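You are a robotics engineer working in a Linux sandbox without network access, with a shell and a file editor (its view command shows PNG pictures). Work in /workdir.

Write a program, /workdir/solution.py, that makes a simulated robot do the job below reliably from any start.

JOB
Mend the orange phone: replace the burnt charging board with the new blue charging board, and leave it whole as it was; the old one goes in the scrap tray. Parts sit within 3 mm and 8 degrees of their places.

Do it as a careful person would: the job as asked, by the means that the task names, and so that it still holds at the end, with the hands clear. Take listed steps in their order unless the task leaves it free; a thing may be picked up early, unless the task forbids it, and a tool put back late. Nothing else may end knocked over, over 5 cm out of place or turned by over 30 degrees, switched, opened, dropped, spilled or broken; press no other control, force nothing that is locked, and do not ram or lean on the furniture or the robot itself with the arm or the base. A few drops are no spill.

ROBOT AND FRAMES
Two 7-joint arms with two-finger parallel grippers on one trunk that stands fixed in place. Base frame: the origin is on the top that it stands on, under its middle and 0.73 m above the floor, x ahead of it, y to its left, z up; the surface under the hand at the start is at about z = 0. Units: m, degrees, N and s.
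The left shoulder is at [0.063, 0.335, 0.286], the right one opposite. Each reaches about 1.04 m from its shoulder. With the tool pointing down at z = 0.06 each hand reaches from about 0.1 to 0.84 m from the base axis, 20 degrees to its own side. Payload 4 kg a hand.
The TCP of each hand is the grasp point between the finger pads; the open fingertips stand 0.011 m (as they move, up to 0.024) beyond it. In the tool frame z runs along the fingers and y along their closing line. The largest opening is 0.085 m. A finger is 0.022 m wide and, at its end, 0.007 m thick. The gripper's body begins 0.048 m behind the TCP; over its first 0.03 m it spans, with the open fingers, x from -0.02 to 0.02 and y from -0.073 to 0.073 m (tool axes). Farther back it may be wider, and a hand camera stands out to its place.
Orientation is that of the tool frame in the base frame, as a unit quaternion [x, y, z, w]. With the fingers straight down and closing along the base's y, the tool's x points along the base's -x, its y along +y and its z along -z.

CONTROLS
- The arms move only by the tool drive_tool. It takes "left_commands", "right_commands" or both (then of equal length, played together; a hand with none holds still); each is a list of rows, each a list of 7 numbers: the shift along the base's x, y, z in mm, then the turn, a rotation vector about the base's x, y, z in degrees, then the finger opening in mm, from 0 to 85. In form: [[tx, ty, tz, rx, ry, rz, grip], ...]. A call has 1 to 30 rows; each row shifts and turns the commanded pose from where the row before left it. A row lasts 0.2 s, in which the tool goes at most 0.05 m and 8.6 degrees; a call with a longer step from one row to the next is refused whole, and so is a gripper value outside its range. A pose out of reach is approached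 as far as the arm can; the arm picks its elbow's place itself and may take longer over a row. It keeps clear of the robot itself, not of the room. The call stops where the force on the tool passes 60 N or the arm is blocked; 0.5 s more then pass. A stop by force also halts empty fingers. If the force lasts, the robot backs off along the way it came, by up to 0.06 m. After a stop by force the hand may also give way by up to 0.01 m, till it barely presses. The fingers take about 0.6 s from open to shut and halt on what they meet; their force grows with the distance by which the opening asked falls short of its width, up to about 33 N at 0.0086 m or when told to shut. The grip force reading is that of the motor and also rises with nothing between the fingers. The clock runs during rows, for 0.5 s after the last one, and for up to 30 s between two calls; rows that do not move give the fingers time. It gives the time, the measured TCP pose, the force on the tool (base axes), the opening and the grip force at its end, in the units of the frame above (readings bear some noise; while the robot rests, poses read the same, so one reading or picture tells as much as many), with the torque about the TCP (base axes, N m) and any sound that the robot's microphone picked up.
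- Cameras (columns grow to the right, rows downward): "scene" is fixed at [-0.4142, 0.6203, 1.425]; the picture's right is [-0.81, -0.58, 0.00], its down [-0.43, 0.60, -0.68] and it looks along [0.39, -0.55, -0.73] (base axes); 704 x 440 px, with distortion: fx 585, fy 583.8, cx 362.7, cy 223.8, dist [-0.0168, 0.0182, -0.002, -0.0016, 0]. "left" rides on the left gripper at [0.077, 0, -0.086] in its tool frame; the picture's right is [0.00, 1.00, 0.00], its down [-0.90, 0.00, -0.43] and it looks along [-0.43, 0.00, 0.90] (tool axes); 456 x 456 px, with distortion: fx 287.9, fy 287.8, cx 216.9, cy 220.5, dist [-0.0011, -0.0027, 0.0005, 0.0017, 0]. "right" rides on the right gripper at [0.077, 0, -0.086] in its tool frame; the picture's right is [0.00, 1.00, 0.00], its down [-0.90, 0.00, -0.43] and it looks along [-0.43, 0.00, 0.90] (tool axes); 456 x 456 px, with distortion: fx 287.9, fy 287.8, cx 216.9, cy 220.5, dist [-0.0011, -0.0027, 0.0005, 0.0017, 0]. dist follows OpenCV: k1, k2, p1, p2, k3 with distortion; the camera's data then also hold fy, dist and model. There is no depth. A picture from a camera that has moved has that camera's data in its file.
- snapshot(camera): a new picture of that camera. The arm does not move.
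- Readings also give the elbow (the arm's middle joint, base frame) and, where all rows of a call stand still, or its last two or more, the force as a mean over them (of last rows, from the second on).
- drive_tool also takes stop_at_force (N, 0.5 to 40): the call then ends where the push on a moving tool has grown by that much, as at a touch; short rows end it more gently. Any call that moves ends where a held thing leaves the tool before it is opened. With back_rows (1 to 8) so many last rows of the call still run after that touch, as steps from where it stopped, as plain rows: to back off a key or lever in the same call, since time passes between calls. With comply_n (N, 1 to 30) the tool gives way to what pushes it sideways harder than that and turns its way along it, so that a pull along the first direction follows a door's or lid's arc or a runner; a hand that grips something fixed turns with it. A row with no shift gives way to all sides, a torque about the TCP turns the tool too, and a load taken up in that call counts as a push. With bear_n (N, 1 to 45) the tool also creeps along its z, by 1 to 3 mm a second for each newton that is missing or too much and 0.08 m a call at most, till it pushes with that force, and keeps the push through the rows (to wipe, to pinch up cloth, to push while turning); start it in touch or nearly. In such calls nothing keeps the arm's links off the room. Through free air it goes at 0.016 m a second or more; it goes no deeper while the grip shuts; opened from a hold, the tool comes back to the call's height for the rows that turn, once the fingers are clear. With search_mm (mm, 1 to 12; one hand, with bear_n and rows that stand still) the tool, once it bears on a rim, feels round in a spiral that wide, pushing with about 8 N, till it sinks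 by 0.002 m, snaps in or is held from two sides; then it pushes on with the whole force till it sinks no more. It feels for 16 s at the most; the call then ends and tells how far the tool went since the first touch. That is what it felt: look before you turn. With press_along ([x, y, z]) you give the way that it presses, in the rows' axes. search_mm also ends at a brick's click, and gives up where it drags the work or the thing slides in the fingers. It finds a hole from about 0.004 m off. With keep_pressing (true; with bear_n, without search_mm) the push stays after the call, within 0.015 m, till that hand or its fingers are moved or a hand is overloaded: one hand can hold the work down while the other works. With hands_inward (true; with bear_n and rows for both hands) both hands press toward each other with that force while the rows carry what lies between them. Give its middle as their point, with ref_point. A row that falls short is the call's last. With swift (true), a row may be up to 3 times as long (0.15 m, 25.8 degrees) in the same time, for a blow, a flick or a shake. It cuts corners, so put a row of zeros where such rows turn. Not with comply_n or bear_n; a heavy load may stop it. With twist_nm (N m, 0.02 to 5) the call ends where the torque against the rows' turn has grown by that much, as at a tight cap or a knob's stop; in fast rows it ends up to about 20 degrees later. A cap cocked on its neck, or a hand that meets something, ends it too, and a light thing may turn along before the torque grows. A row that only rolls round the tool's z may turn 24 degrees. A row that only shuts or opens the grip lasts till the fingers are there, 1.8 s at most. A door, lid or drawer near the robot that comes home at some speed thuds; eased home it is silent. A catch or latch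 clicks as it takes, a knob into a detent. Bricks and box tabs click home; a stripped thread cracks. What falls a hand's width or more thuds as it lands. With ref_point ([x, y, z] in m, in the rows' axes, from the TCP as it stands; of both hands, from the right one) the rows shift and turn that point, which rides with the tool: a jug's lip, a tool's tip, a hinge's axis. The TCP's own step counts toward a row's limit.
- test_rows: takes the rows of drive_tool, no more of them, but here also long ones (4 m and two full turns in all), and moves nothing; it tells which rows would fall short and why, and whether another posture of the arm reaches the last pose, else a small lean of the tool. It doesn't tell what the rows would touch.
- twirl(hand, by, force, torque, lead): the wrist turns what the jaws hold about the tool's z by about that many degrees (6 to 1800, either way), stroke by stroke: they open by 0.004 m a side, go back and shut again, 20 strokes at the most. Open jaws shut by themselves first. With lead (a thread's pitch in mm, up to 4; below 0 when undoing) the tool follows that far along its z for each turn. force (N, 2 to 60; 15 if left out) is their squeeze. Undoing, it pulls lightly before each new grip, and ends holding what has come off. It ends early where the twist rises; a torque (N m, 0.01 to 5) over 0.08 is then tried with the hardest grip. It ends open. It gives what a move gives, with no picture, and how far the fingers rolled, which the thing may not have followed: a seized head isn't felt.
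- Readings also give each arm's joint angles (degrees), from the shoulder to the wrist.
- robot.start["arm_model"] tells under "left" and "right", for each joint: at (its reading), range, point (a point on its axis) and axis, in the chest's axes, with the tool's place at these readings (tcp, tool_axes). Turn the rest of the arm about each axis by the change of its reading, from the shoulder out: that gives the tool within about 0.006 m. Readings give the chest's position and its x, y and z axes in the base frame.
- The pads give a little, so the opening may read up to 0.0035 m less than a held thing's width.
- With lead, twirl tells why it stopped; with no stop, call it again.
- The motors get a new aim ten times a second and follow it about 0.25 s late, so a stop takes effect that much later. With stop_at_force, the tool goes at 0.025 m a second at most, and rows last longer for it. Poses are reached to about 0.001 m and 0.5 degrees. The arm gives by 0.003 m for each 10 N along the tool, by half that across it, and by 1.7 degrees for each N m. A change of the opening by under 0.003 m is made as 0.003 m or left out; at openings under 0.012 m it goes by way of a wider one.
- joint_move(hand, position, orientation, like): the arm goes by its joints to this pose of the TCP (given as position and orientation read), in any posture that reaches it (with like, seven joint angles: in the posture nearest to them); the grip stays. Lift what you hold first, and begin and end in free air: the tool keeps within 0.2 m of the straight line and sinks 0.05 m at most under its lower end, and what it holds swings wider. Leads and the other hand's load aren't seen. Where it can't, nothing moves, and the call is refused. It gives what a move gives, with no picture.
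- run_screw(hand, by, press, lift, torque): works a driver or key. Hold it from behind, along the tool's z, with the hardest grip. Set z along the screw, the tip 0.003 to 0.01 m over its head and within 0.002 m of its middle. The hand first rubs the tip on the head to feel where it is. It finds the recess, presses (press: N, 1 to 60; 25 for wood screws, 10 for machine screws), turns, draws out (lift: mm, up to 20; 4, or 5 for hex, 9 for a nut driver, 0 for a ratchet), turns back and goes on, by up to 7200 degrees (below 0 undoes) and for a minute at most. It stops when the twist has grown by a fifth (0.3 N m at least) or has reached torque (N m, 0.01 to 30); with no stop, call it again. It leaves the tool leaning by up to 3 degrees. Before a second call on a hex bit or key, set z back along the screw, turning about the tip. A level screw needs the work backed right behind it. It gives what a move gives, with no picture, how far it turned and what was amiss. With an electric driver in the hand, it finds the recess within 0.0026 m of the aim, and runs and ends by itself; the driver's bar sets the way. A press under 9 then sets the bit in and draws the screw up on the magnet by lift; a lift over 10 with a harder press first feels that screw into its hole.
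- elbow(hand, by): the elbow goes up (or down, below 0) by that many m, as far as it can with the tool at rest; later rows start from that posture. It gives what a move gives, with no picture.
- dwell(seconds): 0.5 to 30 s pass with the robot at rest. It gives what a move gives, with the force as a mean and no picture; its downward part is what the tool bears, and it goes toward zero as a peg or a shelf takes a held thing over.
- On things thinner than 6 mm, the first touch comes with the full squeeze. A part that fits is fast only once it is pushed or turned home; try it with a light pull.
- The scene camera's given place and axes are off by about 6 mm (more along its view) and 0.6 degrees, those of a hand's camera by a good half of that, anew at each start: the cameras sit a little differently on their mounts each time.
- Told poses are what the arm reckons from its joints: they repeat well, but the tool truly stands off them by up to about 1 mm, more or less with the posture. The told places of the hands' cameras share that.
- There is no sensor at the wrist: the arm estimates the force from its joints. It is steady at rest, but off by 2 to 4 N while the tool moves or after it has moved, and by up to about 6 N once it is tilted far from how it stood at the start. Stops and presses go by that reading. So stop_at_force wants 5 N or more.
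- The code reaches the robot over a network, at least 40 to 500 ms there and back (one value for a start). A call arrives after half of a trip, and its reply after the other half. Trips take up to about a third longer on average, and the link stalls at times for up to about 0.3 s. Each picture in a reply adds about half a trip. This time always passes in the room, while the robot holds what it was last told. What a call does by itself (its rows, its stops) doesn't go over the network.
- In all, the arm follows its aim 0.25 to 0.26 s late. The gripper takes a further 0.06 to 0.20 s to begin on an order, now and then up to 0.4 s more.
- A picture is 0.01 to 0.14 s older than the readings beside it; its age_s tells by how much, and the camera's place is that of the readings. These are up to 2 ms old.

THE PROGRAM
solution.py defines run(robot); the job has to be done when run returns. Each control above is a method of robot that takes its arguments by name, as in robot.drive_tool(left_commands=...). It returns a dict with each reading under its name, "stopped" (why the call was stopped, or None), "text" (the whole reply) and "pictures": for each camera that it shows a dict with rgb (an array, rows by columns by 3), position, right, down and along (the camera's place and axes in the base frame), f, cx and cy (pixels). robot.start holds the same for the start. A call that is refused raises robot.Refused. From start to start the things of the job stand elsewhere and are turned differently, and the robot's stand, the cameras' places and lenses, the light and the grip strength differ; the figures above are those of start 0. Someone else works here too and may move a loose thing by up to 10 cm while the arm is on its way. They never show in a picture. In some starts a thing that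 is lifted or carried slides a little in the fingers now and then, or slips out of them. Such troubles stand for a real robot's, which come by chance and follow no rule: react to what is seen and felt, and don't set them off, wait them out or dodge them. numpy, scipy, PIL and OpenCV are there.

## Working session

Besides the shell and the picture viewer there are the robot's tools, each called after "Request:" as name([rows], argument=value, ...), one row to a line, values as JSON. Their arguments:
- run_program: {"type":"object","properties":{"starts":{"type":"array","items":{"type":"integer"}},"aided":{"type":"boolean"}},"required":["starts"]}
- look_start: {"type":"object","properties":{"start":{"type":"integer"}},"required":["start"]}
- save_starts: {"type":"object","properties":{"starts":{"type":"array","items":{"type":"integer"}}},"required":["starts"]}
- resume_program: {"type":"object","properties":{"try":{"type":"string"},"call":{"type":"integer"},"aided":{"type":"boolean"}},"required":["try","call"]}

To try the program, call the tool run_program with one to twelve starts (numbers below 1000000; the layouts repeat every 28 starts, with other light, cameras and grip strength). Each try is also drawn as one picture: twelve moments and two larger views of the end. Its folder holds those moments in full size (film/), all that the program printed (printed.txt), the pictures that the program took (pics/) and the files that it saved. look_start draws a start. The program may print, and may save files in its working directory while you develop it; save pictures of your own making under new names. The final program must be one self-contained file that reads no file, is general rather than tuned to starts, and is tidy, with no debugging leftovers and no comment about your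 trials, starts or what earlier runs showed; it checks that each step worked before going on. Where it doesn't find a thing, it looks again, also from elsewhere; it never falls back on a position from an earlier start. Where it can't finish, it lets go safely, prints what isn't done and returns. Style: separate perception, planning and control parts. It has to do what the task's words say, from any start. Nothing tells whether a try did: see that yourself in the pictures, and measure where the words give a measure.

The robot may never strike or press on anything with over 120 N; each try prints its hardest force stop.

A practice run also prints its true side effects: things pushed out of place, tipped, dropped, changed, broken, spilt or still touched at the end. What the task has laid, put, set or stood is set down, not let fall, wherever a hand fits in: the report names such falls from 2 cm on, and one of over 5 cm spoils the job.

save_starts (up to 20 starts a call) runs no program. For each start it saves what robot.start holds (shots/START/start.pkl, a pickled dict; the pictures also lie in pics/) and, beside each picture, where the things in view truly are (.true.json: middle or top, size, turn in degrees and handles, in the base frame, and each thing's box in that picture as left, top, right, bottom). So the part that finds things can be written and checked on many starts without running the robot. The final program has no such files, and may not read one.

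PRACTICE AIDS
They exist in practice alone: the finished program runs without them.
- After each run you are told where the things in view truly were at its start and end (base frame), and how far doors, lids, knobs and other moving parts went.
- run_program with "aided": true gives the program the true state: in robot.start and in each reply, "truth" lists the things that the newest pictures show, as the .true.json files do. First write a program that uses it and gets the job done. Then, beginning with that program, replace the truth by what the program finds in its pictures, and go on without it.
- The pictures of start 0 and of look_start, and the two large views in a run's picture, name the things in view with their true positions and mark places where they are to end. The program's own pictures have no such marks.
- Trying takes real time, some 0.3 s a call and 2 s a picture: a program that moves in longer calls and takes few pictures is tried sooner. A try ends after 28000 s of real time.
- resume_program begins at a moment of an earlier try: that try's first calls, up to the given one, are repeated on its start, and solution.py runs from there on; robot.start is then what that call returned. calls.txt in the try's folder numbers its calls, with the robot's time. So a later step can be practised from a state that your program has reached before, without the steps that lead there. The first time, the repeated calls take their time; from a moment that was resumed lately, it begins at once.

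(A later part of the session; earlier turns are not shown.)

```bash
cd /workdir && cat src/c_vision.py
```

```text
# ----------------------------------------------------------------------------
# Perception: finding and measuring things in pictures
# ----------------------------------------------------------------------------

GAMMA = 1.5                 # pixel values to this power blur evenly across an edge
SURE = 0.65                 # the least merit of a sighting that is believed
Solid = namedtuple("Solid", "pose boxes")
Sighting = namedtuple("Sighting", "pose score seen")

# How far a fit may leave its first guess: shifts and turns along and about the thing's own axes.
LYING_FLAT = (6, 6, 0.15, 0.1, 0.1, 6)
LYING_ANYHOW = (6, 6, 4, 8, 8, 6)

# Ways in which a fallen thing may lean on another.
LEANINGS = [make_pose(turn=turn) for angle in (-35, -20, 20, 35)
            for turn in ((angle, 0, 0), (0, angle, 0))]

# How far from its outlines, in pixels, a fit looks for edges, round by round.
NEAR, FAR = (4, 2.5, 2), (10, 6, 4, 2.5, 2)


def told_pose(picture):
    """Where the robot reckons that a picture's camera stood."""
    axes = np.array([picture["right"], picture["down"], picture["along"]], float).T
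    turn = Rotation.from_matrix(axes).as_rotvec(degrees=True)
    return make_pose(1000 * np.array(picture["position"]), turn)


class Mount:
    """How a camera truly sits, against its told place."""

    def __init__(self):
        self.error = np.eye(4)


class View:
    """A picture with its camera, and the solids that stand in front of everything in it."""

    def __init__(self, picture, told, mount, hiders=()):
        self.told, self.mount, self.hiders = told, mount, list(hiders)
        self.light = cv2.GaussianBlur(picture["rgb"].astype(np.float32) ** GAMMA, (0, 0), 0.6)
        self.brightness = np.median(picture["rgb"].mean(axis=2))
        self.size = np.array(self.light.shape[1::-1])
        self.focal = np.array([picture["f"], picture.get("fy", picture["f"])])
        self.centre = np.array([picture["cx"], picture["cy"]])
        self.distortion = picture.get("dist", (0,) * 5)

    @property
    def camera(self):
        return self.told @ self.mount.error

    def project(self, points):
        camera = self.camera
        local = (points - camera[:3, 3]) @ camera[:3, :3]
        depth = np.maximum(local[..., 2], 1e-3)
        x, y = np.clip(local[..., 0] / depth, -2, 2), np.clip(local[..., 1] / depth, -2, 2)
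        k1, k2, p1, p2, k3 = self.distortion
        r2 = np.minimum(x * x + y * y, 2)
        radial = 1 + r2 * (k1 + r2 * (k2 + r2 * k3))
        bent = np.stack([x * radial + 2 * p1 * x * y + p2 * (r2 + 2 * x * x),
                         y * radial + 2 * p2 * x * y + p1 * (r2 + 2 * y * y)], axis=-1)
        return bent * self.focal + self.centre

    def sample(self, pixels):
        """The colours at a two-dimensional array of pixels."""
        return cv2.remap(self.light, pixels.astype(np.float32), None, cv2.INTER_LINEAR,
                         borderMode=cv2.BORDER_REPLICATE) ** (1 / GAMMA)

    def shows(self, points, hiders=(), own=None):
        """Which points lie in the picture with nothing in front of them."""
        pixels = self.project(points)
        shown = np.all((pixels > 4) & (pixels < self.size - 5), axis=-1)
        solids = [(solid, 0.6) for solid in (*self.hiders, *hiders)]
        if own:
            solids.append((own, -0.3))
        for solid, margin in solids:
            back = inverse(solid.pose)
            start = transform(back, points)
            with np.errstate(divide="ignore", invalid="ignore"):
                pace = 1 / (transform(back, self.camera[:3, 3]) - start)
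                for box in np.asarray(solid.boxes):
                    a, b = (box[::2] - margin - start) * pace, (box[1::2] + margin - start) * pace
                    enter, leave = np.minimum(a, b).max(axis=-1), np.maximum(a, b).min(axis=-1)
                    shown &= ~((enter < leave) & (leave > 0) & (enter < 1))
        return shown

    def likeness(self, colour, rgb):
        """How well each of these pixel values fits a named colour, from 0 to 1."""
        log = np.log(rgb + 6)
        values = (log[..., 0] - log[..., 1], log[..., 1] - log[..., 2],
                  rgb.mean(axis=-1) / self.brightness)
        fit = 1
        for value, (low, high) in zip(values, COLOURS[colour]):
            fit = fit * np.clip(1 + np.minimum(value - low, high - value) / 0.08, 0, 1)
        return fit


class EdgeMatch:
    """The edges that one view shows near a shape's outlines, within a reach in pixels."""

    STEP = 0.25

    def __init__(self, view, shape, pose, reach, hiders):
        self.view = view
        points, normals = shape.edges[:, :3].copy(), np.pad(shape.edges[:, 3:5], ((0, 0), (0, 1)))
        sight = transform(inverse(pose), view.camera[:3, 3]) - points
        facing = (sight * normals).sum(axis=1) / np.linalg.norm(sight, axis=1)
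        foot = shape.edges[:, 5]
        points[:, 2] = np.where((facing > 0) & ~np.isnan(foot), foot, points[:, 2])
        keep = ~(np.isnan(foot) & (facing > 0.02))
        self.expected = keep.sum()
        keep &= view.shows(transform(pose, points), hiders, Solid(pose, shape.boxes))
        self.points = points[keep]
        self.found, self.clarity = np.zeros(len(self.points), bool), np.zeros(0)
        self.normals = self.targets = np.zeros((len(self.points), 2))
        if keep.any():
            self._search(pose, normals[keep], shape.edges[keep, 6].astype(int), reach)

    def _search(self, pose, normals, contrasts, reach):
        """Scan across the outline at each of its points for the nearest strong change of colour."""
        view = self.view
        pixels = view.project(transform(pose, self.points))
        along = view.project(transform(pose, self.points + np.cross(0.1 * UP, normals))) - pixels
        along /= np.linalg.norm(along, axis=1, keepdims=True) + 1e-9
        self.normals = along[:, ::-1] * (-1, 1)
        offsets = np.arange(-reach - 1, reach + 1.01, self.STEP)
        line = pixels[:, None] + self.normals[:, None] * offsets[:, None]
        profile = sum(view.sample(line + side * along[:, None]) for side in (-1, 0, 1)) / 3
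        light, level = profile ** GAMMA, profile.mean(axis=1, keepdims=True) + 5
        percent = GAMMA * level ** (GAMMA - 1) * view.brightness / 100
        change = (light[:, :-6] - light[:, 6:]) / percent
        strength = np.where((contrasts == ANY)[:, None], np.linalg.norm(change, axis=2),
                            np.einsum("nkc,nc->nk", change, CONTRASTS[contrasts]))
        before, middle, after = strength[:, :-2], strength[:, 1:-1], strength[:, 2:]
        offsets = offsets[4:-4]
        peaks = np.where((middle >= before) & (middle > after) & (middle > 3.5), middle, 0)
        appeal = np.sqrt(peaks) * np.exp(-0.5 * (offsets / reach) ** 2)
        best = np.arange(len(appeal)), appeal.argmax(axis=1)
        bend = np.minimum(before[best] - 2 * middle[best] + after[best], -1e-6)
        fraction = np.clip((before[best] - after[best]) / bend / 2, -1, 1)
        self.targets = pixels + self.normals * (offsets[best[1]] + self.STEP * fraction)[:, None]
        self.found = appeal[best] > 0
        self.clarity = np.clip((peaks[best] - 3) / 6, 0, 1)[self.found]

    def misses(self, pose):
        """How many pixels the shape's outlines lie off the edges found."""
        away = self.view.project(transform(pose, self.points)) - self.targets
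        return (away * self.normals).sum(axis=1)[self.found]


def evenness(rgb):
    """How free a run of pixels is of sudden changes of colour, from 0 to 1."""
    steps = np.diff(np.log(rgb.reshape(-1, 3) + 20), axis=0)
    return np.mean(np.abs(steps).max(axis=1) < 0.25) ** 2


def assess(shape, pose, views, hiders=()):
    """A sighting: how well outlines and colours agree with the views, and what share shows."""
    matches = [EdgeMatch(view, shape, pose, 2, hiders) for view in views]
    visible = sum(len(match.points) for match in matches)
    agreeing = sum(match.clarity @ np.exp(-0.5 * match.misses(pose) ** 2) for match in matches)
    colours = []
    for view in views:
        for colour, points in shape.patches:
            points = transform(pose, points)
            points = points[view.shows(points, hiders, Solid(pose, shape.boxes))]
            if len(points) > 1:
                rgb = view.sample(view.project(points)[None])
                even = evenness(rgb) if shape.plain else 1
                colours.append(even * view.likeness(colour, rgb).mean())
    score = agreeing / max(visible, 20) * np.mean(colours) if colours else 0.0
    return Sighting(pose, score, visible / max(1, sum(match.expected for match in matches)))


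def adjust(place, values, matches, slack):
    """The values, kept near zero, at which place(values) lies best on the matched edges.

    Edges that miss by much more than the slack, in pixels, count little.
    """
    def misses(trial):
        pose = place(trial)
        return np.concatenate([match.misses(pose) for match in matches]) / slack

    unit = np.eye(len(values))
    now = misses(values)
    slopes = np.stack([(misses(values + 0.01 * nudge) - now) / 0.01 for nudge in unit], axis=1)
    step, weights = np.zeros(len(values)), 1 / (1 + now ** 2 / 4)
    for _ in range(8):
        weighted = slopes.T * weights
        step = -np.linalg.solve(weighted @ slopes + 2 * unit, weighted @ now + 2 * values)
        weights = 1 / (1 + (now + slopes @ step) ** 2 / 2) ** 2
    return values + step


def fit(shape, guess, views, leeway, hiders=(), reaches=NEAR):
    """Move a shape from a guessed pose onto its edges in the views."""
    def place(values):
        return guess @ make_pose(*np.split(values * leeway, 2))

    values = np.zeros(6)
    for reach in reaches:
        matches = [EdgeMatch(view, shape, place(values), reach, hiders) for view in views]
        values = adjust(place, values, matches, reach / 4)
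    return assess(shape, place(values), views, hiders)


def merit(sighting):
    """A sighting's score, marked down where little of the thing is in sight."""
    return sighting.score * min(1, sighting.seen / 0.6)


def believable(sighting):
    return sighting is not None and merit(sighting) > SURE


def fit_widely(shape, guess, views, leeway, hiders):
    """The better of a fit to the nearest edges and one that looks farther afield."""
    return max((fit(shape, guess, views, leeway, hiders, reaches) for reaches in (NEAR, FAR)),
               key=merit)


def measure(shape, guess, views, levels, hiders):
    """The best fit near a guess: level at one of these heights, unless clearly otherwise."""
    def fit_level(pose):
        level = min(levels, key=lambda z: abs(z - pose[2, 3]))
        return fit(shape, levelled(pose, level), views, LYING_FLAT, hiders)

    free = fit_widely(shape, guess, views, LYING_ANYHOW, hiders)
    level = max(fit_level(guess), fit_level(free.pose), key=merit)
    return level if merit(level) > merit(free) - 0.05 else free


def calibrate(shape, guess, views, poses):
    """Correct the camera's mount from views of a level thing at a known height.

    The poses are where each view alone shows the thing.
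    """
    def place(values):
        shift, turn, mount_shift, mount_turn = np.split(values, 4)
        views[0].mount.error = make_pose(5 * mount_shift, 0.5 * mount_turn)
        return guess @ make_pose(shift * (20, 20, 0.1), turn * (0.05, 0.05, 5))

    values = np.zeros(12)
    for slacks in ((30, 10, 3, 1), (0.5,), (0.5,)):
        matches = [EdgeMatch(view, shape, pose, 2, ()) for view, pose in zip(views, poses)]
        for slack in slacks:
            values = adjust(place, values, matches, slack)
        poses = [place(values)] * len(views)
    return assess(shape, poses[0], views)


class TopView:
    """A view redrawn as seen from straight above, true for things at one height."""

    def __init__(self, view, centre, half, height, cell, hiders=()):
        steps = np.arange(-half, half, cell)
        self.x, self.y, self.cell = centre[0] + steps, centre[1] + steps, cell
        self.points = np.stack(np.broadcast_arrays(self.x[:, None], self.y, height), axis=-1)
        self.rgb = view.sample(view.project(self.points))
        self.shown = view.shows(self.points, hiders)

    def edge_field(self, contrast):
        """Edges as complex numbers of size up to 1, at their outward normal's angle, or at
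        twice that where the contrast may go either way."""
        image = cv2.GaussianBlur(np.log(self.rgb + 20), (0, 0), 0.8)
        slope = np.gradient(image, axis=0) + 1j * np.gradient(image, axis=1)
        if contrast == ANY:
            field, faint = (slope ** 2).sum(axis=2), 0.03 ** 2
        else:
            field, faint = -slope @ CONTRASTS[contrast], 0.02
        field *= self.shown / (np.abs(field) + faint)
        real, imaginary = (cv2.GaussianBlur(half, (0, 0), 1) for half in (field.real, field.imag))
        return real + 1j * imaginary


def candidates(shape, view, centre, half, base, hiders=(), count=5):
    """Rough poses at which a shape might lie level on a base height, the likeliest first."""
    length = (shape.high - shape.low).max()
    cell = 1.0 if length < 55 else 2.0
    tops = {z: TopView(view, centre, half + length / 2, base + z, cell, hiders)
            for z in {shape.face, *(points[0, 2] for _, points in shape.patches)}}
    top = tops[shape.face]
    likeness = {(colour, z): view.likeness(colour, tops[z].rgb) * tops[z].shown
                for colour, z in {(colour, points[0, 2]) for colour, points in shape.patches}}
    edges = shape.edges[np.abs(shape.edges[:, 2] - shape.face) < 1]
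    fields = {contrast: top.edge_field(contrast) for contrast in set(edges[:, 6].astype(int))}

    def gather(values, cells, points, turn, weights=1):
        offsets = turn * (points[:, 0] + 1j * points[:, 1]) / cell
        i = np.clip(cells[:, :1] + np.rint(offsets.real).astype(int), 0, len(top.x) - 1)
        j = np.clip(cells[:, 1:] + np.rint(offsets.imag).astype(int), 0, len(top.y) - 1)
        return (values[i, j] * weights).real

    window = np.ones((int(length / cell) | 1,) * 2, np.uint8)
    near = [cv2.dilate(np.uint8(values > 0.5), window) for values in likeness.values()]
    promising = np.argwhere(np.all(near, axis=0))
    best, best_yaw = np.zeros(top.shown.shape, np.float32), np.zeros(top.shown.shape)
    for yaw in range(0, 360, 5):
        turn, cells, colours = np.exp(1j * np.radians(yaw)), promising, np.ones(len(promising))
        for colour, points in shape.patches:
            few = points[::1 + len(points) // 8]
            share = gather(likeness[colour, points[0, 2]], cells, few, turn).mean(axis=1)
            colours = colours * (0.25 + 0.75 * share)
            cells, colours = cells[colours > 0.07], colours[colours > 0.07]
        support = 0
        for contrast, field in fields.items():
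            some = edges[edges[:, 6] == contrast]
            power = 2 if contrast == ANY else 1
            normals = np.conj(turn * (some[:, 3] + 1j * some[:, 4])) ** power
            support += gather(field, cells, some, turn, normals).sum(axis=1) / len(edges)
        score = support * colours ** 0.5
        better = score > best[tuple(cells.T)]
        best[tuple(cells[better].T)], best_yaw[tuple(cells[better].T)] = score[better], yaw
    peaks = np.argwhere((best == cv2.dilate(best, np.ones((9, 9)))) & (best > 0.04))
    peaks = sorted(peaks, key=lambda peak: -best[tuple(peak)])[:count]
    return [flat_pose(top.x[i], top.y[j], base, best_yaw[i, j] + flip)
            for i, j in peaks for flip in (0, 180)]


def search(shape, view, centre, half, base, hiders=(), leeway=LYING_FLAT, leanings=()):
    """The best sighting of a shape within a square about a centre, or None.

    The leanings are tried where nothing that lies about level is believable.
    """
    def best_of(guesses, reaches):
        first = max((fit(shape, guess, [view], leeway, hiders, reaches) for guess in guesses),
                    key=merit)
        return max(first, fit(shape, first.pose, [view], leeway, hiders, FAR), key=merit)

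    poses = candidates(shape, view, centre, half, base, hiders)
    if not poses:
        return None
    best = best_of(poses, NEAR)
    if believable(best) or not leanings:
        return best
    return max(best, best_of([pose @ lean for pose in poses[:4] for lean in leanings], FAR),
               key=merit)


def confirms(view, shape, pose, hiders):
    """Whether a close view bears out a pose. A part's two sides may look much alike."""
    sighting, other = assess(shape, pose, [view], hiders), OTHER_SIDE.get(shape)
    if other and merit(sighting) < 0.8:
        base = pose[2, 3] + shape.face - other.face
        rival = search(other, view, pose[:2, 3], 20, base, hiders, LYING_ANYHOW)
        if rival and merit(rival) > merit(sighting):
            return False
    return believable(sighting)


def search_phone(view, centre, half):
    """Where a view shows the closed phone, or None. The camera may sit off its told place."""
    for offset in (0, -12, 12):
        sighting = search(CLOSED_PHONE, view, centre, half, centre[2] + offset, leeway=LYING_ANYHOW)
        if believable(sighting):
            return sighting.pose
    return None


def calibrate_on_phone(guess, views, least):
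    """Correct the camera's mount on the phone, which so many views must show; return its pose."""
    poses = [search_phone(view, guess[:3, 3], 30) for view in views]
    clear = [(view, pose) for view, pose in zip(views, poses) if pose is not None]
    if len(clear) >= least:
        sighting = calibrate(CLOSED_PHONE, guess, *zip(*clear))
        if believable(sighting):
            return sighting.pose
    raise Mishap("the phone does not show clearly from close by")


class MatMap:
    """Where the table has shown the same bare mat as lies round the jig."""

    CELL = 3.0

    def __init__(self, view, phone):
        self.centre = phone[:3, 3]
        top, hue = self._hues(view, ())
        outside = OPEN_PHONE.outside(phone, top.points)
        self.hue = np.median(hue[top.shown & (outside > 8) & (outside < 30)], axis=0)
        self.points = top.points
        self.bare, self.usable = np.zeros_like(top.shown), np.ones_like(top.shown)

    def _hues(self, view, hiders):
        top = TopView(view, self.centre, 360, self.centre[2], self.CELL, hiders)
        log = np.log(top.rgb + 6)
        return top, log[..., :2] - log[..., 1:]

    def _bare_in(self, view, hiders):
        """The map as a view would leave it."""
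        top, hue = self._hues(view, hiders)
        bare = cv2.medianBlur(np.uint8(np.all(np.abs(hue - self.hue) < (0.3, 0.2), axis=-1)), 3)
        sight = view.camera[:3, 3] - self.points
        steep = sight[..., 2] > 0.6 * np.linalg.norm(sight, axis=-1)
        return np.where(top.shown & steep, bare > 0, self.bare)

    def update(self, view, hiders):
        self.bare = self._bare_in(view, hiders)

    def stray(self, view, hiders):
        """Where a view shows something unknown on what was bare mat, or None."""
        covered = cv2.GaussianBlur(np.float32(self.bare & ~self._bare_in(view, hiders)), (0, 0), 2)
        point = self.points.reshape(-1, 3)[covered.argmax()]
        return make_pose(point) if covered.max() > 0.45 else None

    def within(self, pose, radius):
        return np.linalg.norm(self.points[..., :2] - pose[:2, 3], axis=-1) < radius

    def block(self, pose):
        """Rule out a spot that has turned out not to be free."""
        self.usable &= ~self.within(pose, 5)

    def borders(self, pose):
        """Whether there is bare mat near a pose."""
        return self.bare[self.within(pose, 45)].mean() > 0.1
```

```bash
cd /workdir && cat src/b_shapes.py; cat tmp/ev.sh; cat tmp/lg.sh
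```

```text
# ----------------------------------------------------------------------------
# Perception: what the things look like
# ----------------------------------------------------------------------------

# The way in which the colour changes on entering an outline.
ANY, WARMER, BLUER, DARKER, LIGHTER = range(5)
CONTRASTS = np.array([(0, 0, 0), (0.7, 0, -0.7), (-0.7, 0, 0.7), (-0.58,) * 3, (0.58,) * 3])

# Ranges of log(red / green), log(green / blue) and brightness against the picture's median.
COLOURS = {
    "orange": ((0.48, 1.2), (0.38, 1.4), (0.35, 3.0)),
    "amber": ((0.2, 0.75), (0.22, 1.5), (0.3, 3.0)),
    "yellow": ((0.0, 0.48), (0.48, 2.5), (0.6, 4.0)),
    "tan": ((-0.03, 0.33), (0.08, 0.5), (0.15, 2.0)),
    "blue": ((-1.4, 0.0), (-1.2, -0.12), (0.15, 2.2)),
    "charred": ((-0.12, 0.3), (-0.12, 0.3), (0.1, 1.4)),
    "dark": ((-0.15, 0.2), (-0.18, 0.2), (0.0, 1.05)),
    "grey": ((-0.17, 0.2), (-0.18, 0.18), (0.25, 1.8)),
    "metal": ((-0.17, 0.2), (-0.18, 0.2), (0.3, 6.0)),
    "white": ((-0.15, 0.2), (-0.12, 0.22), (0.9, 6.0)),
}


def outline(x0, x1, y0, y1, top, contrast, foot=None, corner=1.5, sides="xXyY", pitch=2.5):
    """Samples on a level rectangle's sides, as rows of x, y, z, outward normal, foot, contrast.

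    Where a side faces the camera, the thing's silhouette runs at the height of its foot.
    A foot of NaN leaves such sides out. Sides x and y are the low ones, X and Y the high ones.
    """
    def spread(low, high):
        return np.linspace(low + corner, high - corner, max(3, int((high - low) / pitch)))

    foot = top if foot is None else foot
    rows = {"x": [(x0, y, top, -1, 0) for y in spread(y0, y1)],
            "X": [(x1, y, top, 1, 0) for y in spread(y0, y1)],
            "y": [(x, y0, top, 0, -1) for x in spread(x0, x1)],
            "Y": [(x, y1, top, 0, 1) for x in spread(x0, x1)]}
    return [(*row, foot, contrast) for side in sides for row in rows[side]]


def circle(x, y, z, radius, contrast, count=12):
    angles = np.arange(count) * 2 * np.pi / count
    return [(x + radius * c, y + radius * s, z, c, s, z, contrast)
            for c, s in zip(np.cos(angles), np.sin(angles))]


def patch(colour, x0, x1, y0, y1, z):
    """Samples of a level rectangle of one colour."""
    def spread(low, high):
        return np.linspace(low, high, int(np.clip((high - low) / 3, 2, 8)))

    return colour, np.array([(x, y, z) for x in spread(x0, x1) for y in spread(y0, y1)])


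class Shape:
    """A thing in its own frame, whose origin lies on its underside.

    The face is the height of its most telling level; the boxes are the room it takes.
    A plain shape has little to tell it by, except that its colour is even.
    """

    def __init__(self, name, face, edges, patches, boxes, plain=False):
        self.name, self.face, self.patches, self.plain = name, face, patches, plain
        self.edges, self.boxes = np.array(edges, float), np.array(boxes, float)
        self.low, self.high = self.boxes[:, ::2].min(axis=0), self.boxes[:, 1::2].max(axis=0)

    def outside(self, pose, points):
        """How far points lie outside the thing's footprint."""
        local = transform(inverse(pose), points)[..., :2]
        return np.maximum(self.low[:2] - local, local - self.high[:2]).max(axis=-1)

    def lowest(self, pose):
        """The height of the thing's lowest point."""
        corners = [corner for box in self.boxes for corner in product(*box.reshape(3, 2))]
        return transform(pose, corners)[:, 2].min()


NAN = float("nan")

JIG_EDGES = (outline(-92, 92, -45, 45, 9.8, BLUER, foot=0, corner=7, pitch=5)
             + outline(63, 75.7, -15.3, 15.3, 22.3, LIGHTER, foot=NAN, sides="yY"))
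JIG_PATCHES = [patch("blue", -85, 85, 35, 41, 10), patch("blue", -85, 85, -41, -35, 10),
               patch("blue", 82, 88, -30, 30, 10)]
JIG_BOXES = [(-92, 92, -45, 45, 0, 9.8), (-75.7, 75.7, -15.3, 15.3, 0, 22.3),
             (-63, 63, -28, 28, 0, 25)]


def cover_edges(z):
    return (outline(-52, 27.9, -21.9, 21.9, z + 16.2, DARKER, corner=5)
            + circle(50.9, -13, z + 16.2, 6.5, DARKER)
            + outline(-62.9, 62.9, -27.9, 27.9, z + 15.6, WARMER, foot=NAN, corner=7, pitch=4))


def cover_patches(z):
    return [patch("dark", -48, 24, -18, 18, z + 16), patch("orange", 32, 60, -3, 24, z + 16),
            patch("orange", -60, -55, -22, 22, z + 16), patch("orange", -50, 26, 24, 26, z + 16),
            patch("orange", -50, 26, -26, -24, z + 16)]


COVER = Shape("back cover", 16, cover_edges(0), cover_patches(0), [(-63, 63, -28, 28, 0, 16)])

CLOSED_PHONE = Shape("phone", 42, JIG_EDGES + cover_edges(26), JIG_PATCHES + cover_patches(26),
                     JIG_BOXES + [(-63, 63, -28, 28, 26, 42)])

OPEN_PHONE = Shape(
    "open phone", 26,
    JIG_EDGES + outline(46.9, 56.7, -1.9, 19.9, 32.4, LIGHTER, foot=NAN)
    + outline(31.7, 39.9, -14.1, 14.1, 26.3, DARKER)
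    + outline(-15.5, 44, -19, 19, 26.1, LIGHTER, sides="x"),
    JIG_PATCHES,
    JIG_BOXES + [(-60, 60, 23, 25, 26, 29.5), (-60, 60, -25, -23, 26, 29.5),
                 (45, 60, -23, 23, 26, 29.5), (46.9, 56.7, -1.9, 19.9, 26, 32.4)])

BATTERY = Shape(
    "battery", 10,
    outline(13.8, 26.8, -19, 19, 10.1, WARMER)
    + outline(-29.7, 29.7, -20.9, 20.9, 9.8, LIGHTER, foot=NAN, corner=3),
    [patch("yellow", 15, 16.5, -17, 17, 10), patch("yellow", 24.3, 25.7, -17, 17, 10),
     patch("white", -27, 10, -19, -16, 10), patch("white", -27, 10, 16, 19, 10),
     patch("white", -27, 10, -12, 12, 10)],
    [(-30, 30, -21, 21, 0, 10)])

SPEAKER = Shape(
    "speaker module", 12.3,
    outline(-8.8, 3.6, -13.2, 13.2, 12.3, DARKER)
    + outline(-25.4, 13.3, -20.9, 20.9, 12.2, ANY, foot=NAN, corner=3)
    + outline(14, 25.4, -12, 12, 1, ANY, sides="XyY"),
    [patch("grey", -23, -11, -18, 18, 12.3), patch("grey", 6, 11, -18, 18, 12.3),
     patch("grey", -8, 3, 15.5, 19, 12.3), patch("grey", -8, 3, -19, -15.5, 12.3),
     patch("amber", 18, 24, -10, 10, 1)],
    [(-7, 13.4, -21, 21, 0, 12.3), (-25.5, -7, -21, 21, 10, 12.3),
     (13.4, 25.6, -12.2, 12.2, 0, 0.6)])

OVERTURNED_SPEAKER = Shape(
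    SPEAKER.name, 12.3,
    outline(-7, 13.3, -20.9, 20.9, 12.2, ANY, foot=NAN, corner=3, sides="XyY")
    + outline(-25.4, -9, -20.9, 20.9, 2.3, ANY, foot=0, corner=3, sides="xyY")
    + outline(14, 25.4, -12, 12, 12.2, WARMER, sides="XyY")
    + circle(3.3, -13, 12.3, 2.8, DARKER) + circle(3.3, 13, 12.3, 2.8, DARKER),
    [patch("grey", -5, 11, -7, 7, 12.3), patch("grey", -23, -15, -18, 18, 2.3),
     patch("amber", 16, 24, -10, 10, 12.3)],
    [(-7, 13.4, -21, 21, 0, 12.3), (-25.5, -7, -21, 21, 0, 2.3),
     (13.4, 25.6, -12.2, 12.2, 11.7, 12.3)])


def board_shape(name, contrast, foot, plate, socket):
    """A charging board with these colours of its plate and its socket."""
    edge = dict(top=1.6, contrast=contrast, foot=foot, pitch=1.5)
    return Shape(
        name, 1.6,
        outline(-9.5, 9.5, -22, 22, corner=2, sides="XyY", **edge)
        + outline(-9.5, 9.5, 10, 22, sides="x", **edge)
        + outline(-9.5, 9.5, -22, -14, sides="x", **edge)
        + outline(-9.35, 4.35, -3.3, 9.45, 8.3, LIGHTER, sides="XY", pitch=1.5)
        + outline(-4, 4.35, -3.3, 9.45, 8.3, LIGHTER, sides="y", pitch=1.5),
        [patch(plate, 3, 8, 14, 20.5, 1.6), patch(plate, -8, -3, 14, 20.5, 1.6),
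         patch(plate, 3, 8, -20.5, -15.5, 1.6), patch(plate, -8, -3, -20.5, -17, 1.6),
         patch(socket, -7.5, 2.5, -1.5, 7.5, 8.3)],
        [(-9.5, 9.5, -22, 22, 0, 1.6), (-9.35, 4.5, -3.3, 9.5, 0, 8.3),
         (-10, -4, -13, -5, 0, 4.5)])


def overturned_board_shape(name, plate):
    """A charging board that lies on its socket, with its length along x."""
    return Shape(
        name, 8.3,
        outline(-22, 22, -9.5, 9.5, 8.3, ANY, foot=6.7, corner=2, pitch=1.5)
        + circle(-17, 0, 8.3, 1.8, ANY, count=8) + circle(17, 0, 8.3, 1.8, ANY, count=8),
        [patch(plate, -20, 20, -7, 7, 8.3)],
        [(-22, 22, -9.5, 9.5, 6.7, 8.3), (-3, 3, -4.5, 4.5, 0, 8.3)], plain=True)


NEW_BOARD = board_shape("new charging board", BLUER, 0.7, "blue", "metal")
BURNT_BOARD = board_shape("burnt charging board", ANY, 0, "charred", "tan")

# The small parts may roll over if they fall.
OTHER_SIDE = {SPEAKER: OVERTURNED_SPEAKER,
              NEW_BOARD: overturned_board_shape(NEW_BOARD.name, "blue"),
              BURNT_BOARD: overturned_board_shape(BURNT_BOARD.name, "charred")}
OTHER_SIDE.update({under: upper for upper, under in OTHER_SIDE.items()})

TRAY = Shape(
    "scrap tray", 17,
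    outline(-49.8, 49.8, -39.8, 39.8, 17, BLUER, corner=10, pitch=4),
    [patch("metal", x, x + 28, y, y + 20, 15) for x in (-33, 5) for y in (-24, 4)],
    [(-50, 50, -40, 40, -1, -1)])

LOOSE_THINGS = {shape.name: shape
                for shape in (COVER, BATTERY, SPEAKER, NEW_BOARD, BURNT_BOARD, TRAY)}


# events of runs
for d in "$@"; do echo "== $d $(tail -1 $d/printed.txt | cut -c1-120)"; awk '/^STEP/{s=$0; shown=0} /FAIL|##|cannot reach|out of reach|pick.*False/{ if(!shown){print s; shown=1}; print}' $d/log.txt | sed 's/  */ /g; s/\[ /[/g; s/ module//; s/charging //; s/left hand out of reach, approached as far as the arm can: //' | awk '/cannot reach/{n++; next} {if(n){print " cannot reach x" n; n=0}; print} END{if(n)print " cannot reach x" n}' | cut -c1-${W:-150} | head -${N:-20}; done
# usage: lg.sh run 'from-regex' 'to-regex' 'filter'
awk -v a="$2" -v b="$3" '$0~a{f=1} f&&$0~b&&!($0~a){exit} f' runs/$1/log.txt | sed 's/charging //; s/put_in\///; s/take_out\///; s/\/reach\/move//; s/\/move//; s/  */ /g; s/\[ /[/g' | grep -E "$4" | cut -c1-190
```

```bash
cd /workdir && sh build.sh && tail -c 300 src/d_plan.py | cat -A | tail -4; grep -n -B3 "^# Control: the arm" solution.py
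```

```text
1693 solution.py
        taken = points[~free & self.mat.within(pose, 150)]$
        return min((transform(flat_pose(0, 0, 0, yaw), (length, 0, 0))$
                    for yaw in range(0, 360, 15) for length in (20, 40, 60)), key=cost)$
$
965-                    for yaw in range(0, 360, 15) for length in (20, 40, 60)), key=cost)
966-
967-# ----------------------------------------------------------------------------
968:# Control: the arm
```

```bash
cd /workdir && echo >> src/d_plan.py && sh build.sh && grep -n -B4 "^# Control: the arm" solution.py; awk 'length>100' solution.py | grep -v "_S\[\|_L(\|_pp\|_wrap\|_pk\|G1\|extra\|f.f_code\|def _\|reply =\|phone=R\|self.fetch(part, self.locate" | head
```

```text
1694 solution.py
965-                    for yaw in range(0, 360, 15) for length in (20, 40, 60)), key=cost)
966-
967-
968-# ----------------------------------------------------------------------------
969:# Control: the arm
    return View(picture, self.pose @ self.camera, self.mount, [Solid(self.pose, finger_boxes(self.opening))])
```

Request:
run_program(starts=[142,146,147,148])

```text
start 142: the program ran to its end; ended at 612 s after 326 calls; force stops 0; side effects: none; picture: runs/043_start142/film.png
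truly, at the start (base frame, m): new blue charging board middle [0.182, -0.155, 0.018], turned -76.0 degrees; orange back cover middle [0.195, -0.275, 0.034], turned -90.0 degrees; scrap top [0.265, -0.065, 0.004], turned -90.0 degrees; leaflet middle [0.464, -0.73, 0.133], turned -90.0 degrees; leaflet middle [0.468, -0.149, 0.133], turned -81.0 degrees; green round cell middle [0.242, -0.584, 0.037], turned -90.0 degrees; green round cell middle [0.242, -0.54, 0.037], turned -90.0 degrees; green round cell middle [0.242, -0.496, 0.037], turned -90.0 degrees; green round cell middle [0.198, -0.584, 0.037], turned -90.0 degrees; green round cell middle [0.198, -0.54, 0.037], turned -90.0 degrees; wooden cell block middle [0.22, -0.54, 0.008], turned -90.0 degrees; green round cell middle [0.198, -0.496, 0.037], turned -90.0 degrees; brass nozzle middle [0.42, 0.13, 0.019], turned -90.0 degrees; perforated heat guard middle [0.42, 0.215, 0.016], turned -90.0 degrees; knurled ring nut middle [0.33, 0.145, 0.014], turned -90.0 degrees; scrap tray middle [0.265, -0.065, 0.009], turned -90.0 degrees
truly, at the end (base frame, m): orange back cover middle [0.195, -0.275, 0.034], turned -90.0 degrees; burnt charging board middle [0.267, -0.066, 0.008], turned -90.0 degrees; scrap top [0.265, -0.065, 0.004], turned -90.0 degrees; scrap tray middle [0.265, -0.065, 0.009], turned -90.0 degrees; steel barrel middle [0.24, 0.085, 0.037], turned -90.0 degrees; white rest block middle [0.18, -0.156, 0.007], turned -76.0 degrees; leaflet middle [0.468, -0.149, 0.133], turned -81.0 degrees; green round cell middle [0.242, -0.584, 0.037], turned -90.0 degrees; green round cell middle [0.242, -0.54, 0.037], turned -90.0 degrees; green round cell middle [0.198, -0.584, 0.037], turned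 -90.0 degrees; green round cell middle [0.198, -0.54, 0.037], turned -90.0 degrees; green round cell middle [0.242, -0.496, 0.037], turned -90.0 degrees; leaflet middle [0.464, -0.73, 0.133], turned -90.0 degrees; green round cell middle [0.198, -0.496, 0.037], turned -90.0 degrees; wooden cell block middle [0.22, -0.54, 0.008], turned -90.0 degrees; black bottom cap middle [0.065, -0.595, 0.009], turned -90.0 degrees
Trying again: the new charging board slipped out of the fingers.
Trying again: the new charging board slipped out of the fingers.
The phone is mended.

start 146: the program ran to its end; ended at 630 s after 334 calls; force stops 0; side effects: none; picture: runs/043_start146/film.png
truly, at the start (base frame, m): new blue charging board middle [0.196, -0.171, 0.018], turned -89.0 degrees; orange back cover middle [0.195, -0.275, 0.034], turned -90.0 degrees; scrap top [0.265, -0.065, 0.004], turned -90.0 degrees; leaflet middle [0.492, -0.131, 0.133], turned -98.0 degrees; scrap tray middle [0.265, -0.065, 0.009], turned -90.0 degrees; green round cell middle [0.242, -0.496, 0.037], turned -90.0 degrees; green round cell middle [0.242, -0.54, 0.037], turned -90.0 degrees; brass nozzle middle [0.42, 0.13, 0.019], turned -90.0 degrees; green round cell middle [0.242, -0.584, 0.037], turned -90.0 degrees; green round cell middle [0.198, -0.496, 0.037], turned -90.0 degrees; green round cell middle [0.198, -0.54, 0.037], turned -90.0 degrees; steel barrel middle [0.24, 0.085, 0.037], turned -90.0 degrees; green round cell middle [0.198, -0.584, 0.037], turned -90.0 degrees; leaflet middle [0.464, -0.73, 0.133], turned -90.0 degrees; knurled ring nut middle [0.33, 0.145, 0.014], turned -90.0 degrees; wooden cell block middle [0.22, -0.54, 0.008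], turned -90.0 degrees
truly, at the end (base frame, m): orange back cover middle [0.195, -0.275, 0.034], turned -90.0 degrees; burnt charging board middle [0.266, -0.065, 0.008], turned -90.0 degrees; scrap top [0.265, -0.065, 0.004], turned -90.0 degrees; scrap tray middle [0.265, -0.065, 0.009], turned -90.0 degrees; steel barrel middle [0.24, 0.085, 0.037], turned -90.0 degrees; white rest block middle [0.196, -0.171, 0.007], turned -89.0 degrees; leaflet middle [0.492, -0.131, 0.133], turned -98.0 degrees; mica sleeve middle [0.24, 0.155, 0.025], turned -90.0 degrees; knurled ring nut middle [0.33, 0.145, 0.014], turned -90.0 degrees; brass nozzle middle [0.42, 0.13, 0.019], turned -90.0 degrees; orange insulating ring middle [0.33, 0.225, 0.004], turned -90.0 degrees; perforated heat guard middle [0.42, 0.215, 0.016], turned -90.0 degrees; green round cell middle [0.242, -0.584, 0.037], turned -90.0 degrees; green round cell middle [0.242, -0.54, 0.037], turned -90.0 degrees; green round cell middle [0.198, -0.584, 0.037], turned -90.0 degrees; green round cell middle [0.198, -0.54, 0.037], turned -90.0 degrees
Trying again: the new charging board slipped out of the fingers.
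Trying again: the new charging board needs a fresh grip.
Trying again: the new charging board slipped out of the fingers.
The phone is mended.

start 147: the program ran to its end; ended at 914 s after 578 calls; force stops 0; side effects: none; picture: runs/043_start147/film.png
truly, at the start (base frame, m): new blue charging board middle [0.197, -0.181, 0.018], turned -84.0 degrees; orange back cover middle [0.195, -0.275, 0.034], turned -90.0 degrees; scrap top [0.184, -0.085, 0.004], turned -8.0 degrees; leaflet middle [0.433, -0.173, 0.133], turned -93.0 degrees; leaflet middle [0.464, -0.73, 0.133], turned -90.0 degrees; brass nozzle middle [0.42, 0.13, 0.019], turned -90.0 degrees; green round cell middle [0.242, -0.54, 0.037], turned -90.0 degrees; green round cell middle [0.242, -0.496, 0.037], turned -90.0 degrees; green round cell middle [0.242, -0.584, 0.037], turned -90.0 degrees; steel barrel middle [0.24, 0.085, 0.037], turned -90.0 degrees; knurled ring nut middle [0.33, 0.145, 0.014], turned -90.0 degrees; scrap tray middle [0.184, -0.085, 0.009], turned -8.0 degrees; wooden cell block middle [0.22, -0.54, 0.008], turned -90.0 degrees; white rest block middle [0.197, -0.181, 0.007], turned -84.0 degrees; perforated heat guard middle [0.42, 0.215, 0.016], turned -90.0 degrees; mica sleeve middle [0.24, 0.155, 0.025], turned -90.0 degrees
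truly, at the end (base frame, m): new blue charging board middle [0.103, -0.222, 0.007], turned -121.0 degrees; thick battery pack middle [0.113, -0.18, 0.005], turned -90.0 degrees; speaker module middle [0.285, -0.041, 0.006], turned -22.0 degrees; orange back cover middle [0.279, -0.152, 0.008], turned 0.0 degrees; burnt charging board middle [0.184, -0.085, 0.008], turned -90.0 degrees; scrap top [0.184, -0.085, 0.004], turned -8.0 degrees; white rest block middle [0.196, -0.181, 0.007], turned -85.0 degrees; scrap tray middle [0.184, -0.085, 0.009], turned -8.0 degrees; yellow cell spacer middle [0.065, -0.48, 0.011], turned -90.0 degrees; steel barrel middle [0.24, 0.085, 0.037], turned -90.0 degrees; leaflet middle [0.433, -0.173, 0.133], turned -93.0 degrees; green round cell middle [0.198, -0.496, 0.037], turned -90.0 degrees; green round cell middle [0.242, -0.496, 0.037], turned -90.0 degrees; green round cell middle [0.242, -0.584, 0.037], turned -90.0 degrees; green round cell middle [0.198, -0.54, 0.037], turned -90.0 degrees; green round cell middle [0.242, -0.54, 0.037], turned -90.0 degrees
Trying again: the new charging board slipped out of the fingers.
Trying again: the hand did not get where it was sent.
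Trying again: the hand did not get where it was sent.
Trying again: the fingers cannot get round the new charging board.
Trying again: the fingers cannot get round the new charging board.
Trying again: the fingers cannot get round the new charging board.
Stopped: the fingers cannot get round the new charging board. Not done: put in the new charging board; put in the speaker module; put in the battery; put in the back cover; check the tray.

start 148: the program ran to its end; ended at 702 s after 410 calls; force stops 0; side effects: none; picture: runs/043_start148/film.png
truly, at the start (base frame, m): new blue charging board middle [0.24, -0.167, 0.018], turned -77.0 degrees; orange back cover middle [0.195, -0.275, 0.034], turned -90.0 degrees; scrap top [0.265, -0.065, 0.004], turned -90.0 degrees; leaflet middle [0.524, -0.142, 0.133], turned -85.0 degrees; leaflet middle [0.464, -0.73, 0.133], turned -90.0 degrees; green round cell middle [0.242, -0.584, 0.037], turned -90.0 degrees; green round cell middle [0.242, -0.54, 0.037], turned -90.0 degrees; green round cell middle [0.242, -0.496, 0.037], turned -90.0 degrees; brass nozzle middle [0.42, 0.13, 0.019], turned -90.0 degrees; wooden cell block middle [0.22, -0.54, 0.008], turned -90.0 degrees; scrap tray middle [0.265, -0.065, 0.009], turned -90.0 degrees; knurled ring nut middle [0.33, 0.145, 0.014], turned -90.0 degrees; perforated heat guard middle [0.42, 0.215, 0.016], turned -90.0 degrees; steel barrel middle [0.24, 0.085, 0.037], turned -90.0 degrees; white rest block middle [0.24, -0.167, 0.007], turned -77.0 degrees; leaflet middle [0.584, 0.34, 0.133], turned -90.0 degrees
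truly, at the end (base frame, m): new blue charging board middle [0.156, -0.266, 0.035], turned -98.0 degrees; thick battery pack middle [0.312, -0.192, 0.005], turned -90.0 degrees; speaker module middle [0.174, -0.185, 0.006], turned 180.0 degrees; orange back cover middle [0.071, -0.084, 0.008], turned -89.0 degrees; white rest block middle [0.24, -0.167, 0.007], turned -77.0 degrees; scrap tray middle [0.265, -0.065, 0.009], turned -90.0 degrees; green round cell middle [0.198, -0.496, 0.037], turned -90.0 degrees; green round cell middle [0.242, -0.496, 0.037], turned -90.0 degrees; yellow cell spacer middle [0.065, -0.48, 0.011], turned -90.0 degrees; green round cell middle [0.198, -0.54, 0.037], turned -90.0 degrees; green round cell middle [0.242, -0.54, 0.037], turned -90.0 degrees; wooden cell block middle [0.22, -0.54, 0.008], turned -90.0 degrees; green round cell middle [0.198, -0.584, 0.037], turned -90.0 degrees; green round cell middle [0.242, -0.584, 0.037], turned -90.0 degrees; steel barrel middle [0.24, 0.085, 0.037], turned -90.0 degrees; leaflet middle [0.464, -0.73, 0.133], turned -90.0 degrees
Trying again: the new charging board slipped out of the fingers.
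Trying again: the new charging board slipped out of the fingers.
Trying again: the hand did not get where it was sent.
Trying again: the fingers cannot get round the new charging board.
Trying again: the fingers cannot get round the new charging board.
Trying again: the fingers cannot get round the new charging board.
Stopped: the fingers cannot get round the new charging board. Not done: put in the new charging board; put in the speaker module; put in the battery; put in the back cover; check the tray.
```

```bash
cd /workdir && N=34 W=130 sh tmp/ev.sh runs/043_start147 runs/043_start148; ls runs/043_start147/film | head -20
```

```text
== runs/043_start147 Stopped: the fingers cannot get round the new charging board. Not done: put in the new charging board; put in the speake
STEP put_in new board
 ## FORCED DROP new board [172.26 -227.86 46.26 3.66 -0.26 0.03]
 !! FAIL put_in the new board slipped out of the fingers
 >> track_down ('## FOUND', 'new board', 'OVERTURNED', ([160., -207., 3., -128., -7., -11.]))
 >> pick ('new board', False, (0, 0, 2), 0)
 143 t308 put_in/locate_upright/turn_over/fetch/draw_clear/slide p[153.8 -210.7 34.9] h-127.7 F[2.3 -0.5 5. ] o0.0 ["row 5 (row 5:
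 >> draw_clear ('## DRAG', 'new board', ([160.78, -206.39, 1.76, -127.96, -6.26, -10.51]), ([102.83, -221.92]))
 146 t313 put_in/locate_upright/turn_over/fetch/locate/recognise/inspect/move p[153.8 -210.2 75.3] h-127.7 F[-0.6 0.1 -2.5] o44.4 
 148 t319 put_in/locate_upright/turn_over/fetch/locate/recognise/inspect/move p[153.1 -211.1 76.3] h-125.2 F[-0.8 0.9 -1.3] o44.4 
 150 t320 put_in/locate_upright/turn_over/fetch/pick/move p[153.3 -211. 76.2] h-125.2 F[-0.7 0.9 -1.4] o50.3 ["row 2 (row 2: the a
 >> pick ('new board', False, (0, 0, 2), 90)
 151 t322 put_in/locate_upright/turn_over/fetch/locate/recognise/inspect/move p[153.5 -210.9 77.1] h-125.2 F[-0.6 -0.2 -2.2] o44.8
 153 t323 put_in/locate_upright/turn_over/fetch/locate/recognise/inspect/move p[153.5 -210.9 77.1] h-125.2 F[-0.7 0. -2.2] o44.8 [
 158 t337 put_in/locate_upright/turn_over/fetch/draw_clear/slide p[154.3 -211.7 35.3] h-125.2 F[0.3 0. 7.2] o0.0 ["row 4 (row 4: t
 >> draw_clear ('## DRAG', 'new board', ([154.05, -210.84, 3.23, 52.06, 0.04, 0. ]), ([96.1 , -226.37]))
 160 t340 put_in/locate_upright/turn_over/fetch/locate/recognise/inspect/rise/reach/move p[153.9 -210.2 71.7] h-125.2 F[0.2 -1.3 -
 !! FAIL inspect the hand did not get where it was sent
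 162 t343 put_in/locate_upright/track_down/recognise/inspect/move p[154.1 -211. 93.7] h-125.2 F[0.8 -1. -1.7] o38.9 ['row 1 (row 1
 164 t348 put_in/locate_upright/track_down/recognise/inspect/move p[154.1 -211. 93.7] h-125.2 F[0.9 -0.9 -1.8] o44.0 ['row 1 (row 
 166 t356 put_in/locate_upright/track_down/recognise/inspect/move p[154.3 -210.6 90.4] h-125.8 F[-0.2 -0.2 -1.5] o44.0 ["row 1 (ro
 >> track_down ('## FOUND', 'new board', 'OVERTURNED', ([154., -211., 3., -129., -0., -0.]))
 168 t358 put_in/locate_upright/turn_over/fetch/pick/move p[154.2 -210.7 90.7] h-125.7 F[-0.2 0.2 -1.6] o24.8 ["row 1 (row 1: the 
 >> pick ('new board', False, (0, 0, 2), 0)
 176 t373 put_in/locate_upright/turn_over/fetch/draw_clear/slide p[153.7 -210.2 35.2] h-128.8 F[-0.2 1.2 6.4] o0.0 ["row 4 (row 4:
 >> draw_clear ('## DRAG', 'new board', ([153.56, -211.61, 3.23, -128.76, -0.01, -0. ]), ([95.6 , -227.14]))
 177 t374 put_in/locate_upright/turn_over/fetch/locate/recognise/inspect/rise/reach/move p[153.6 -210.3 36.1] h-128.8 F[-0.3 -1.2 
 179 t378 put_in/locate_upright/turn_over/fetch/locate/recognise/inspect/move p[153.6 -209.9 75.9] h-128.8 F[-0.2 -0.4 -1.9] o44.0
 183 t387 put_in/locate_upright/turn_over/fetch/pick/move p[153. -210.6 76.1] h-123.9 F[-0.4 1.7 -1.4] o50.0 ["row 2 (row 2: the a
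 >> pick ('new board', False, (0, 0, 2), 90)
 191 t402 put_in/locate_upright/turn_over/fetch/draw_clear/slide p[154.1 -211.7 35.1] h-128.7 F[-1.1 -0.8 5.7] o0.0 ["row 4 (row 4
 >> draw_clear ('## DRAG', 'new board', ([153.61, -212.05, 3.22, -128.71, -0.02, -0. ]), ([95.65, -227.58]))
 192 t403 put_in/locate_upright/turn_over/fetch/locate/recognise/inspect/rise/reach/move p[154. -211.8 35.3] h-128.7 F[-0.9 -1.4 1
 194 t407 put_in/locate_upright/turn_over/fetch/locate/recognise/inspect/move p[153.9 -211.9 75.2] h-128.7 F[-1. -0.1 -0.6] o44.8 
 196 t414 put_in/locate_upright/turn_over/fetch/locate/recognise/inspect/move p[154.6 -211.7 76.1] h-124.3 F[1.3 -0.1 -1.4] o44.8 
== runs/043_start148 Stopped: the fingers cannot get round the new charging board. Not done: put in the new charging board; put in the speake
STEP put_in new board
 ## FORCED DROP new board [238.21 -166.91 42.86 12.84 0.02 -0.07]
 !! FAIL pick the new board slipped out of the fingers
 ## FORCED DROP new board [145.37 -274.62 47.94 0.25 -0.07 0.2 ]
 !! FAIL put_in the new board slipped out of the fingers
 143 t292 put_in/locate_upright/track_down/recognise/inspect/move p[139.6 -241.4 97.3] h-16.3 F[1.6 0.3 0.3] o43.9 ["row 3 (row 3:
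 >> track_down ('## FOUND', 'new board', 'upright', ([157., -265., 32., -9., -15., 7.]))
 151 t311 put_in/fetch/pick/move p[152.9 -256.3 76.7] h81.3 F[0.1 -0.4 -0.6] o20.4 ["row 3 (row 3: the arm would meet the robot's 
 >> pick ('new board', False, (-2.4, 6.5, 3.6), 90)
 156 t316 put_in/fetch/pick/move p[152.4 -258.9 76. ] h51.5 F[1.3 0. 0.4] o17.5 ['row 5 (row 5: the arm would meet the other arm; 
 >> pick ('new board', False, (-2.4, 3.1, 4), 0)
 161 t322 put_in/fetch/pick/move p[153.7 -257.9 76.3] h81.8 F[0.2 0.2 -0.7] o17.5 ['row 2 (row 2: the arm would meet the other arm
 >> pick ('new board', False, (-2.4, 9, 3), 90)
 166 t330 put_in/fetch/pick/move p[151.1 -259.8 76.2] h-19.7 F[0.2 0.4 -0.2] o20.4 ["row 16 (row 16: the arm would meet the robot'
 >> pick ('new board', False, (-2.4, 6.5, 3.6), 270)
 171 t340 put_in/fetch/pick/move p[151.5 -258. 76.6] h-22.0 F[0.6 -0.3 -0.4] o17.5 ["row 16 (row 16: the arm would meet the robot'
 >> pick ('new board', False, (-2.4, 9, 3), 270)
 176 t347 put_in/fetch/pick/move p[153.1 -257.2 76.1] h80.7 F[0.7 -0.4 -1.1] o20.4 ["row 2 (row 2: the arm would meet the robot's 
 >> pick ('new board', False, (-2.4, 6.5, 3.6), 90)
 >> pick ('new board', False, (-2.4, 3.1, 4), 0)
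 186 t363 put_in/fetch/locate/recognise/inspect/rise/reach/move p[154.6 -263.8 79.6] h-7.6 F[1.2 -0.5 0.7] o17.5 ['row 1 (row 1: t
 !! FAIL inspect the hand did not get where it was sent
 >> track_down ('## FOUND', 'new board', 'upright', ([157., -265., 31., -9., -14., 6.]))
 191 t370 put_in/fetch/pick/move p[151. -257.9 76.4] h80.8 F[0.5 0.4 -0.9] o20.4 ["row 2 (row 2: the arm would meet the robot's bo
 >> pick ('new board', False, (-2.4, 6.5, 3.6), 90)
 196 t376 put_in/fetch/pick/move p[154.1 -259. 76.6] h49.2 F[0.3 0.4 -1.1] o17.5 ["row 5 (row 5: the arm would meet the robot's bo
 >> pick ('new board', False, (-2.4, 3.1, 4), 0)
 201 t382 put_in/fetch/pick/move p[152.5 -256.9 75.8] h81.5 F[0.6 0.1 -1.2] o17.5 ['row 2 (row 2: the arm would meet the other arm
 >> pick ('new board', False, (-2.4, 9, 3), 90)
 206 t390 put_in/fetch/pick/move p[152.6 -259.8 77.3] h-21.4 F[-0.3 0. -0.6] o21.6 ["row 16 (row 16: the arm would meet the robot'
 >> pick ('new board', False, (-2.4, 6.5, 3.6), 270)
 211 t400 put_in/fetch/pick/move p[152. -257. 76.4] h-22.1 F[0.8 -0.6 0.2] o17.5 ["row 16 (row 16: the arm would meet the robot's 
 >> pick ('new board', False, (-2.4, 9, 3), 270)
 216 t407 put_in/fetch/pick/move p[152.1 -258.2 76.2] h81.0 F[1. -1.1 -0.4] o20.4 ["row 2 (row 2: the arm would meet the robot's b
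00_0s.png
01_38s.png
02_68s.png
03_111s.png
04_160s.png
05_203s.png
06_296s.png
07_376s.png
08_522s.png
09_726s.png
10_806s.png
11_914s.png
```

```bash
cd /workdir && grep -E "^    (143|146|148|150|160|162) " runs/043_start147/log.txt | cut -c1-520; grep -E "^    (151|156|166) " runs/043_start148/log.txt | cut -c1-520; grep -h "would meet" runs/0[34]*/log.txt | grep -oE "would meet [a-z' ]*" | sort | uniq -c
```

```text
    143 t308 put_in/locate_upright/turn_over/fetch/draw_clear/slide p[ 153.8 -210.7   34.9] h-127.7 F[ 2.3 -0.5  5. ] o0.0  ["left hand out of reach, approached as far as the arm can: row 5 (row 5: the arm would meet the robot's body; short by 0.001 m and 0.0 degrees)"]
    146 t313 put_in/locate_upright/turn_over/fetch/locate/recognise/inspect/move p[ 153.8 -210.2   75.3] h-127.7 F[-0.6  0.1 -2.5] o44.4  ["left hand out of reach, approached as far as the arm can: row 1 (row 1: the arm would meet the robot's body; short by 0.02 m and 0.0 degrees)"]
    148 t319 put_in/locate_upright/turn_over/fetch/locate/recognise/inspect/move p[ 153.1 -211.1   76.3] h-125.2 F[-0.8  0.9 -1.3] o44.4  ["left hand out of reach, approached as far as the arm can: row 2 (row 2: the arm would meet the robot's body; short by 0.0 m and 5.0 degrees)"]
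    150 t320 put_in/locate_upright/turn_over/fetch/pick/move p[ 153.3 -211.    76.2] h-125.2 F[-0.7  0.9 -1.4] o50.3  ["left hand out of reach, approached as far as the arm can: row 2 (row 2: the arm would meet the robot's body; short by 0.0 m and 8.0 degrees)"]
    160 t340 put_in/locate_upright/turn_over/fetch/locate/recognise/inspect/rise/reach/move p[ 153.9 -210.2   71.7] h-125.2 F[ 0.2 -1.3 -4.1] o0.0  ["left hand out of reach, approached as far as the arm can: row 1 (row 1: the arm would meet the robot's body; short by 0.004 m and 0.0 degrees)"]
    162 t343 put_in/locate_upright/track_down/recognise/inspect/move p[ 154.1 -211.    93.7] h-125.2 F[ 0.8 -1.  -1.7] o38.9  ['left hand out of reach, approached as far as the arm can: row 1 (row 1: the arm would meet the other arm; short by 0.007 m and 0.0 degrees)']
    151 t311 put_in/fetch/pick/move p[ 152.9 -256.3   76.7] h81.3 F[ 0.1 -0.4 -0.6] o20.4  ["left hand out of reach, approached as far as the arm can: row 3 (row 3: the arm would meet the robot's body; short by 0.003 m and 5.0 degrees)"]
    156 t316 put_in/fetch/pick/move p[ 152.4 -258.9   76. ] h51.5 F[1.3 0.  0.4] o17.5  ['left hand out of reach, approached as far as the arm can: row 5 (row 5: the arm would meet the other arm; short by 0.001 m and 8.0 degrees)']
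    166 t330 put_in/fetch/pick/move p[ 151.1 -259.8   76.2] h-19.7 F[ 0.2  0.4 -0.2] o20.4  ["left hand out of reach, approached as far as the arm can: row 16 (row 16: the arm would meet the robot's body; short by 0.0 m and 7.0 degrees)"]
     44 would meet the other arm
    226 would meet the robot's body
```

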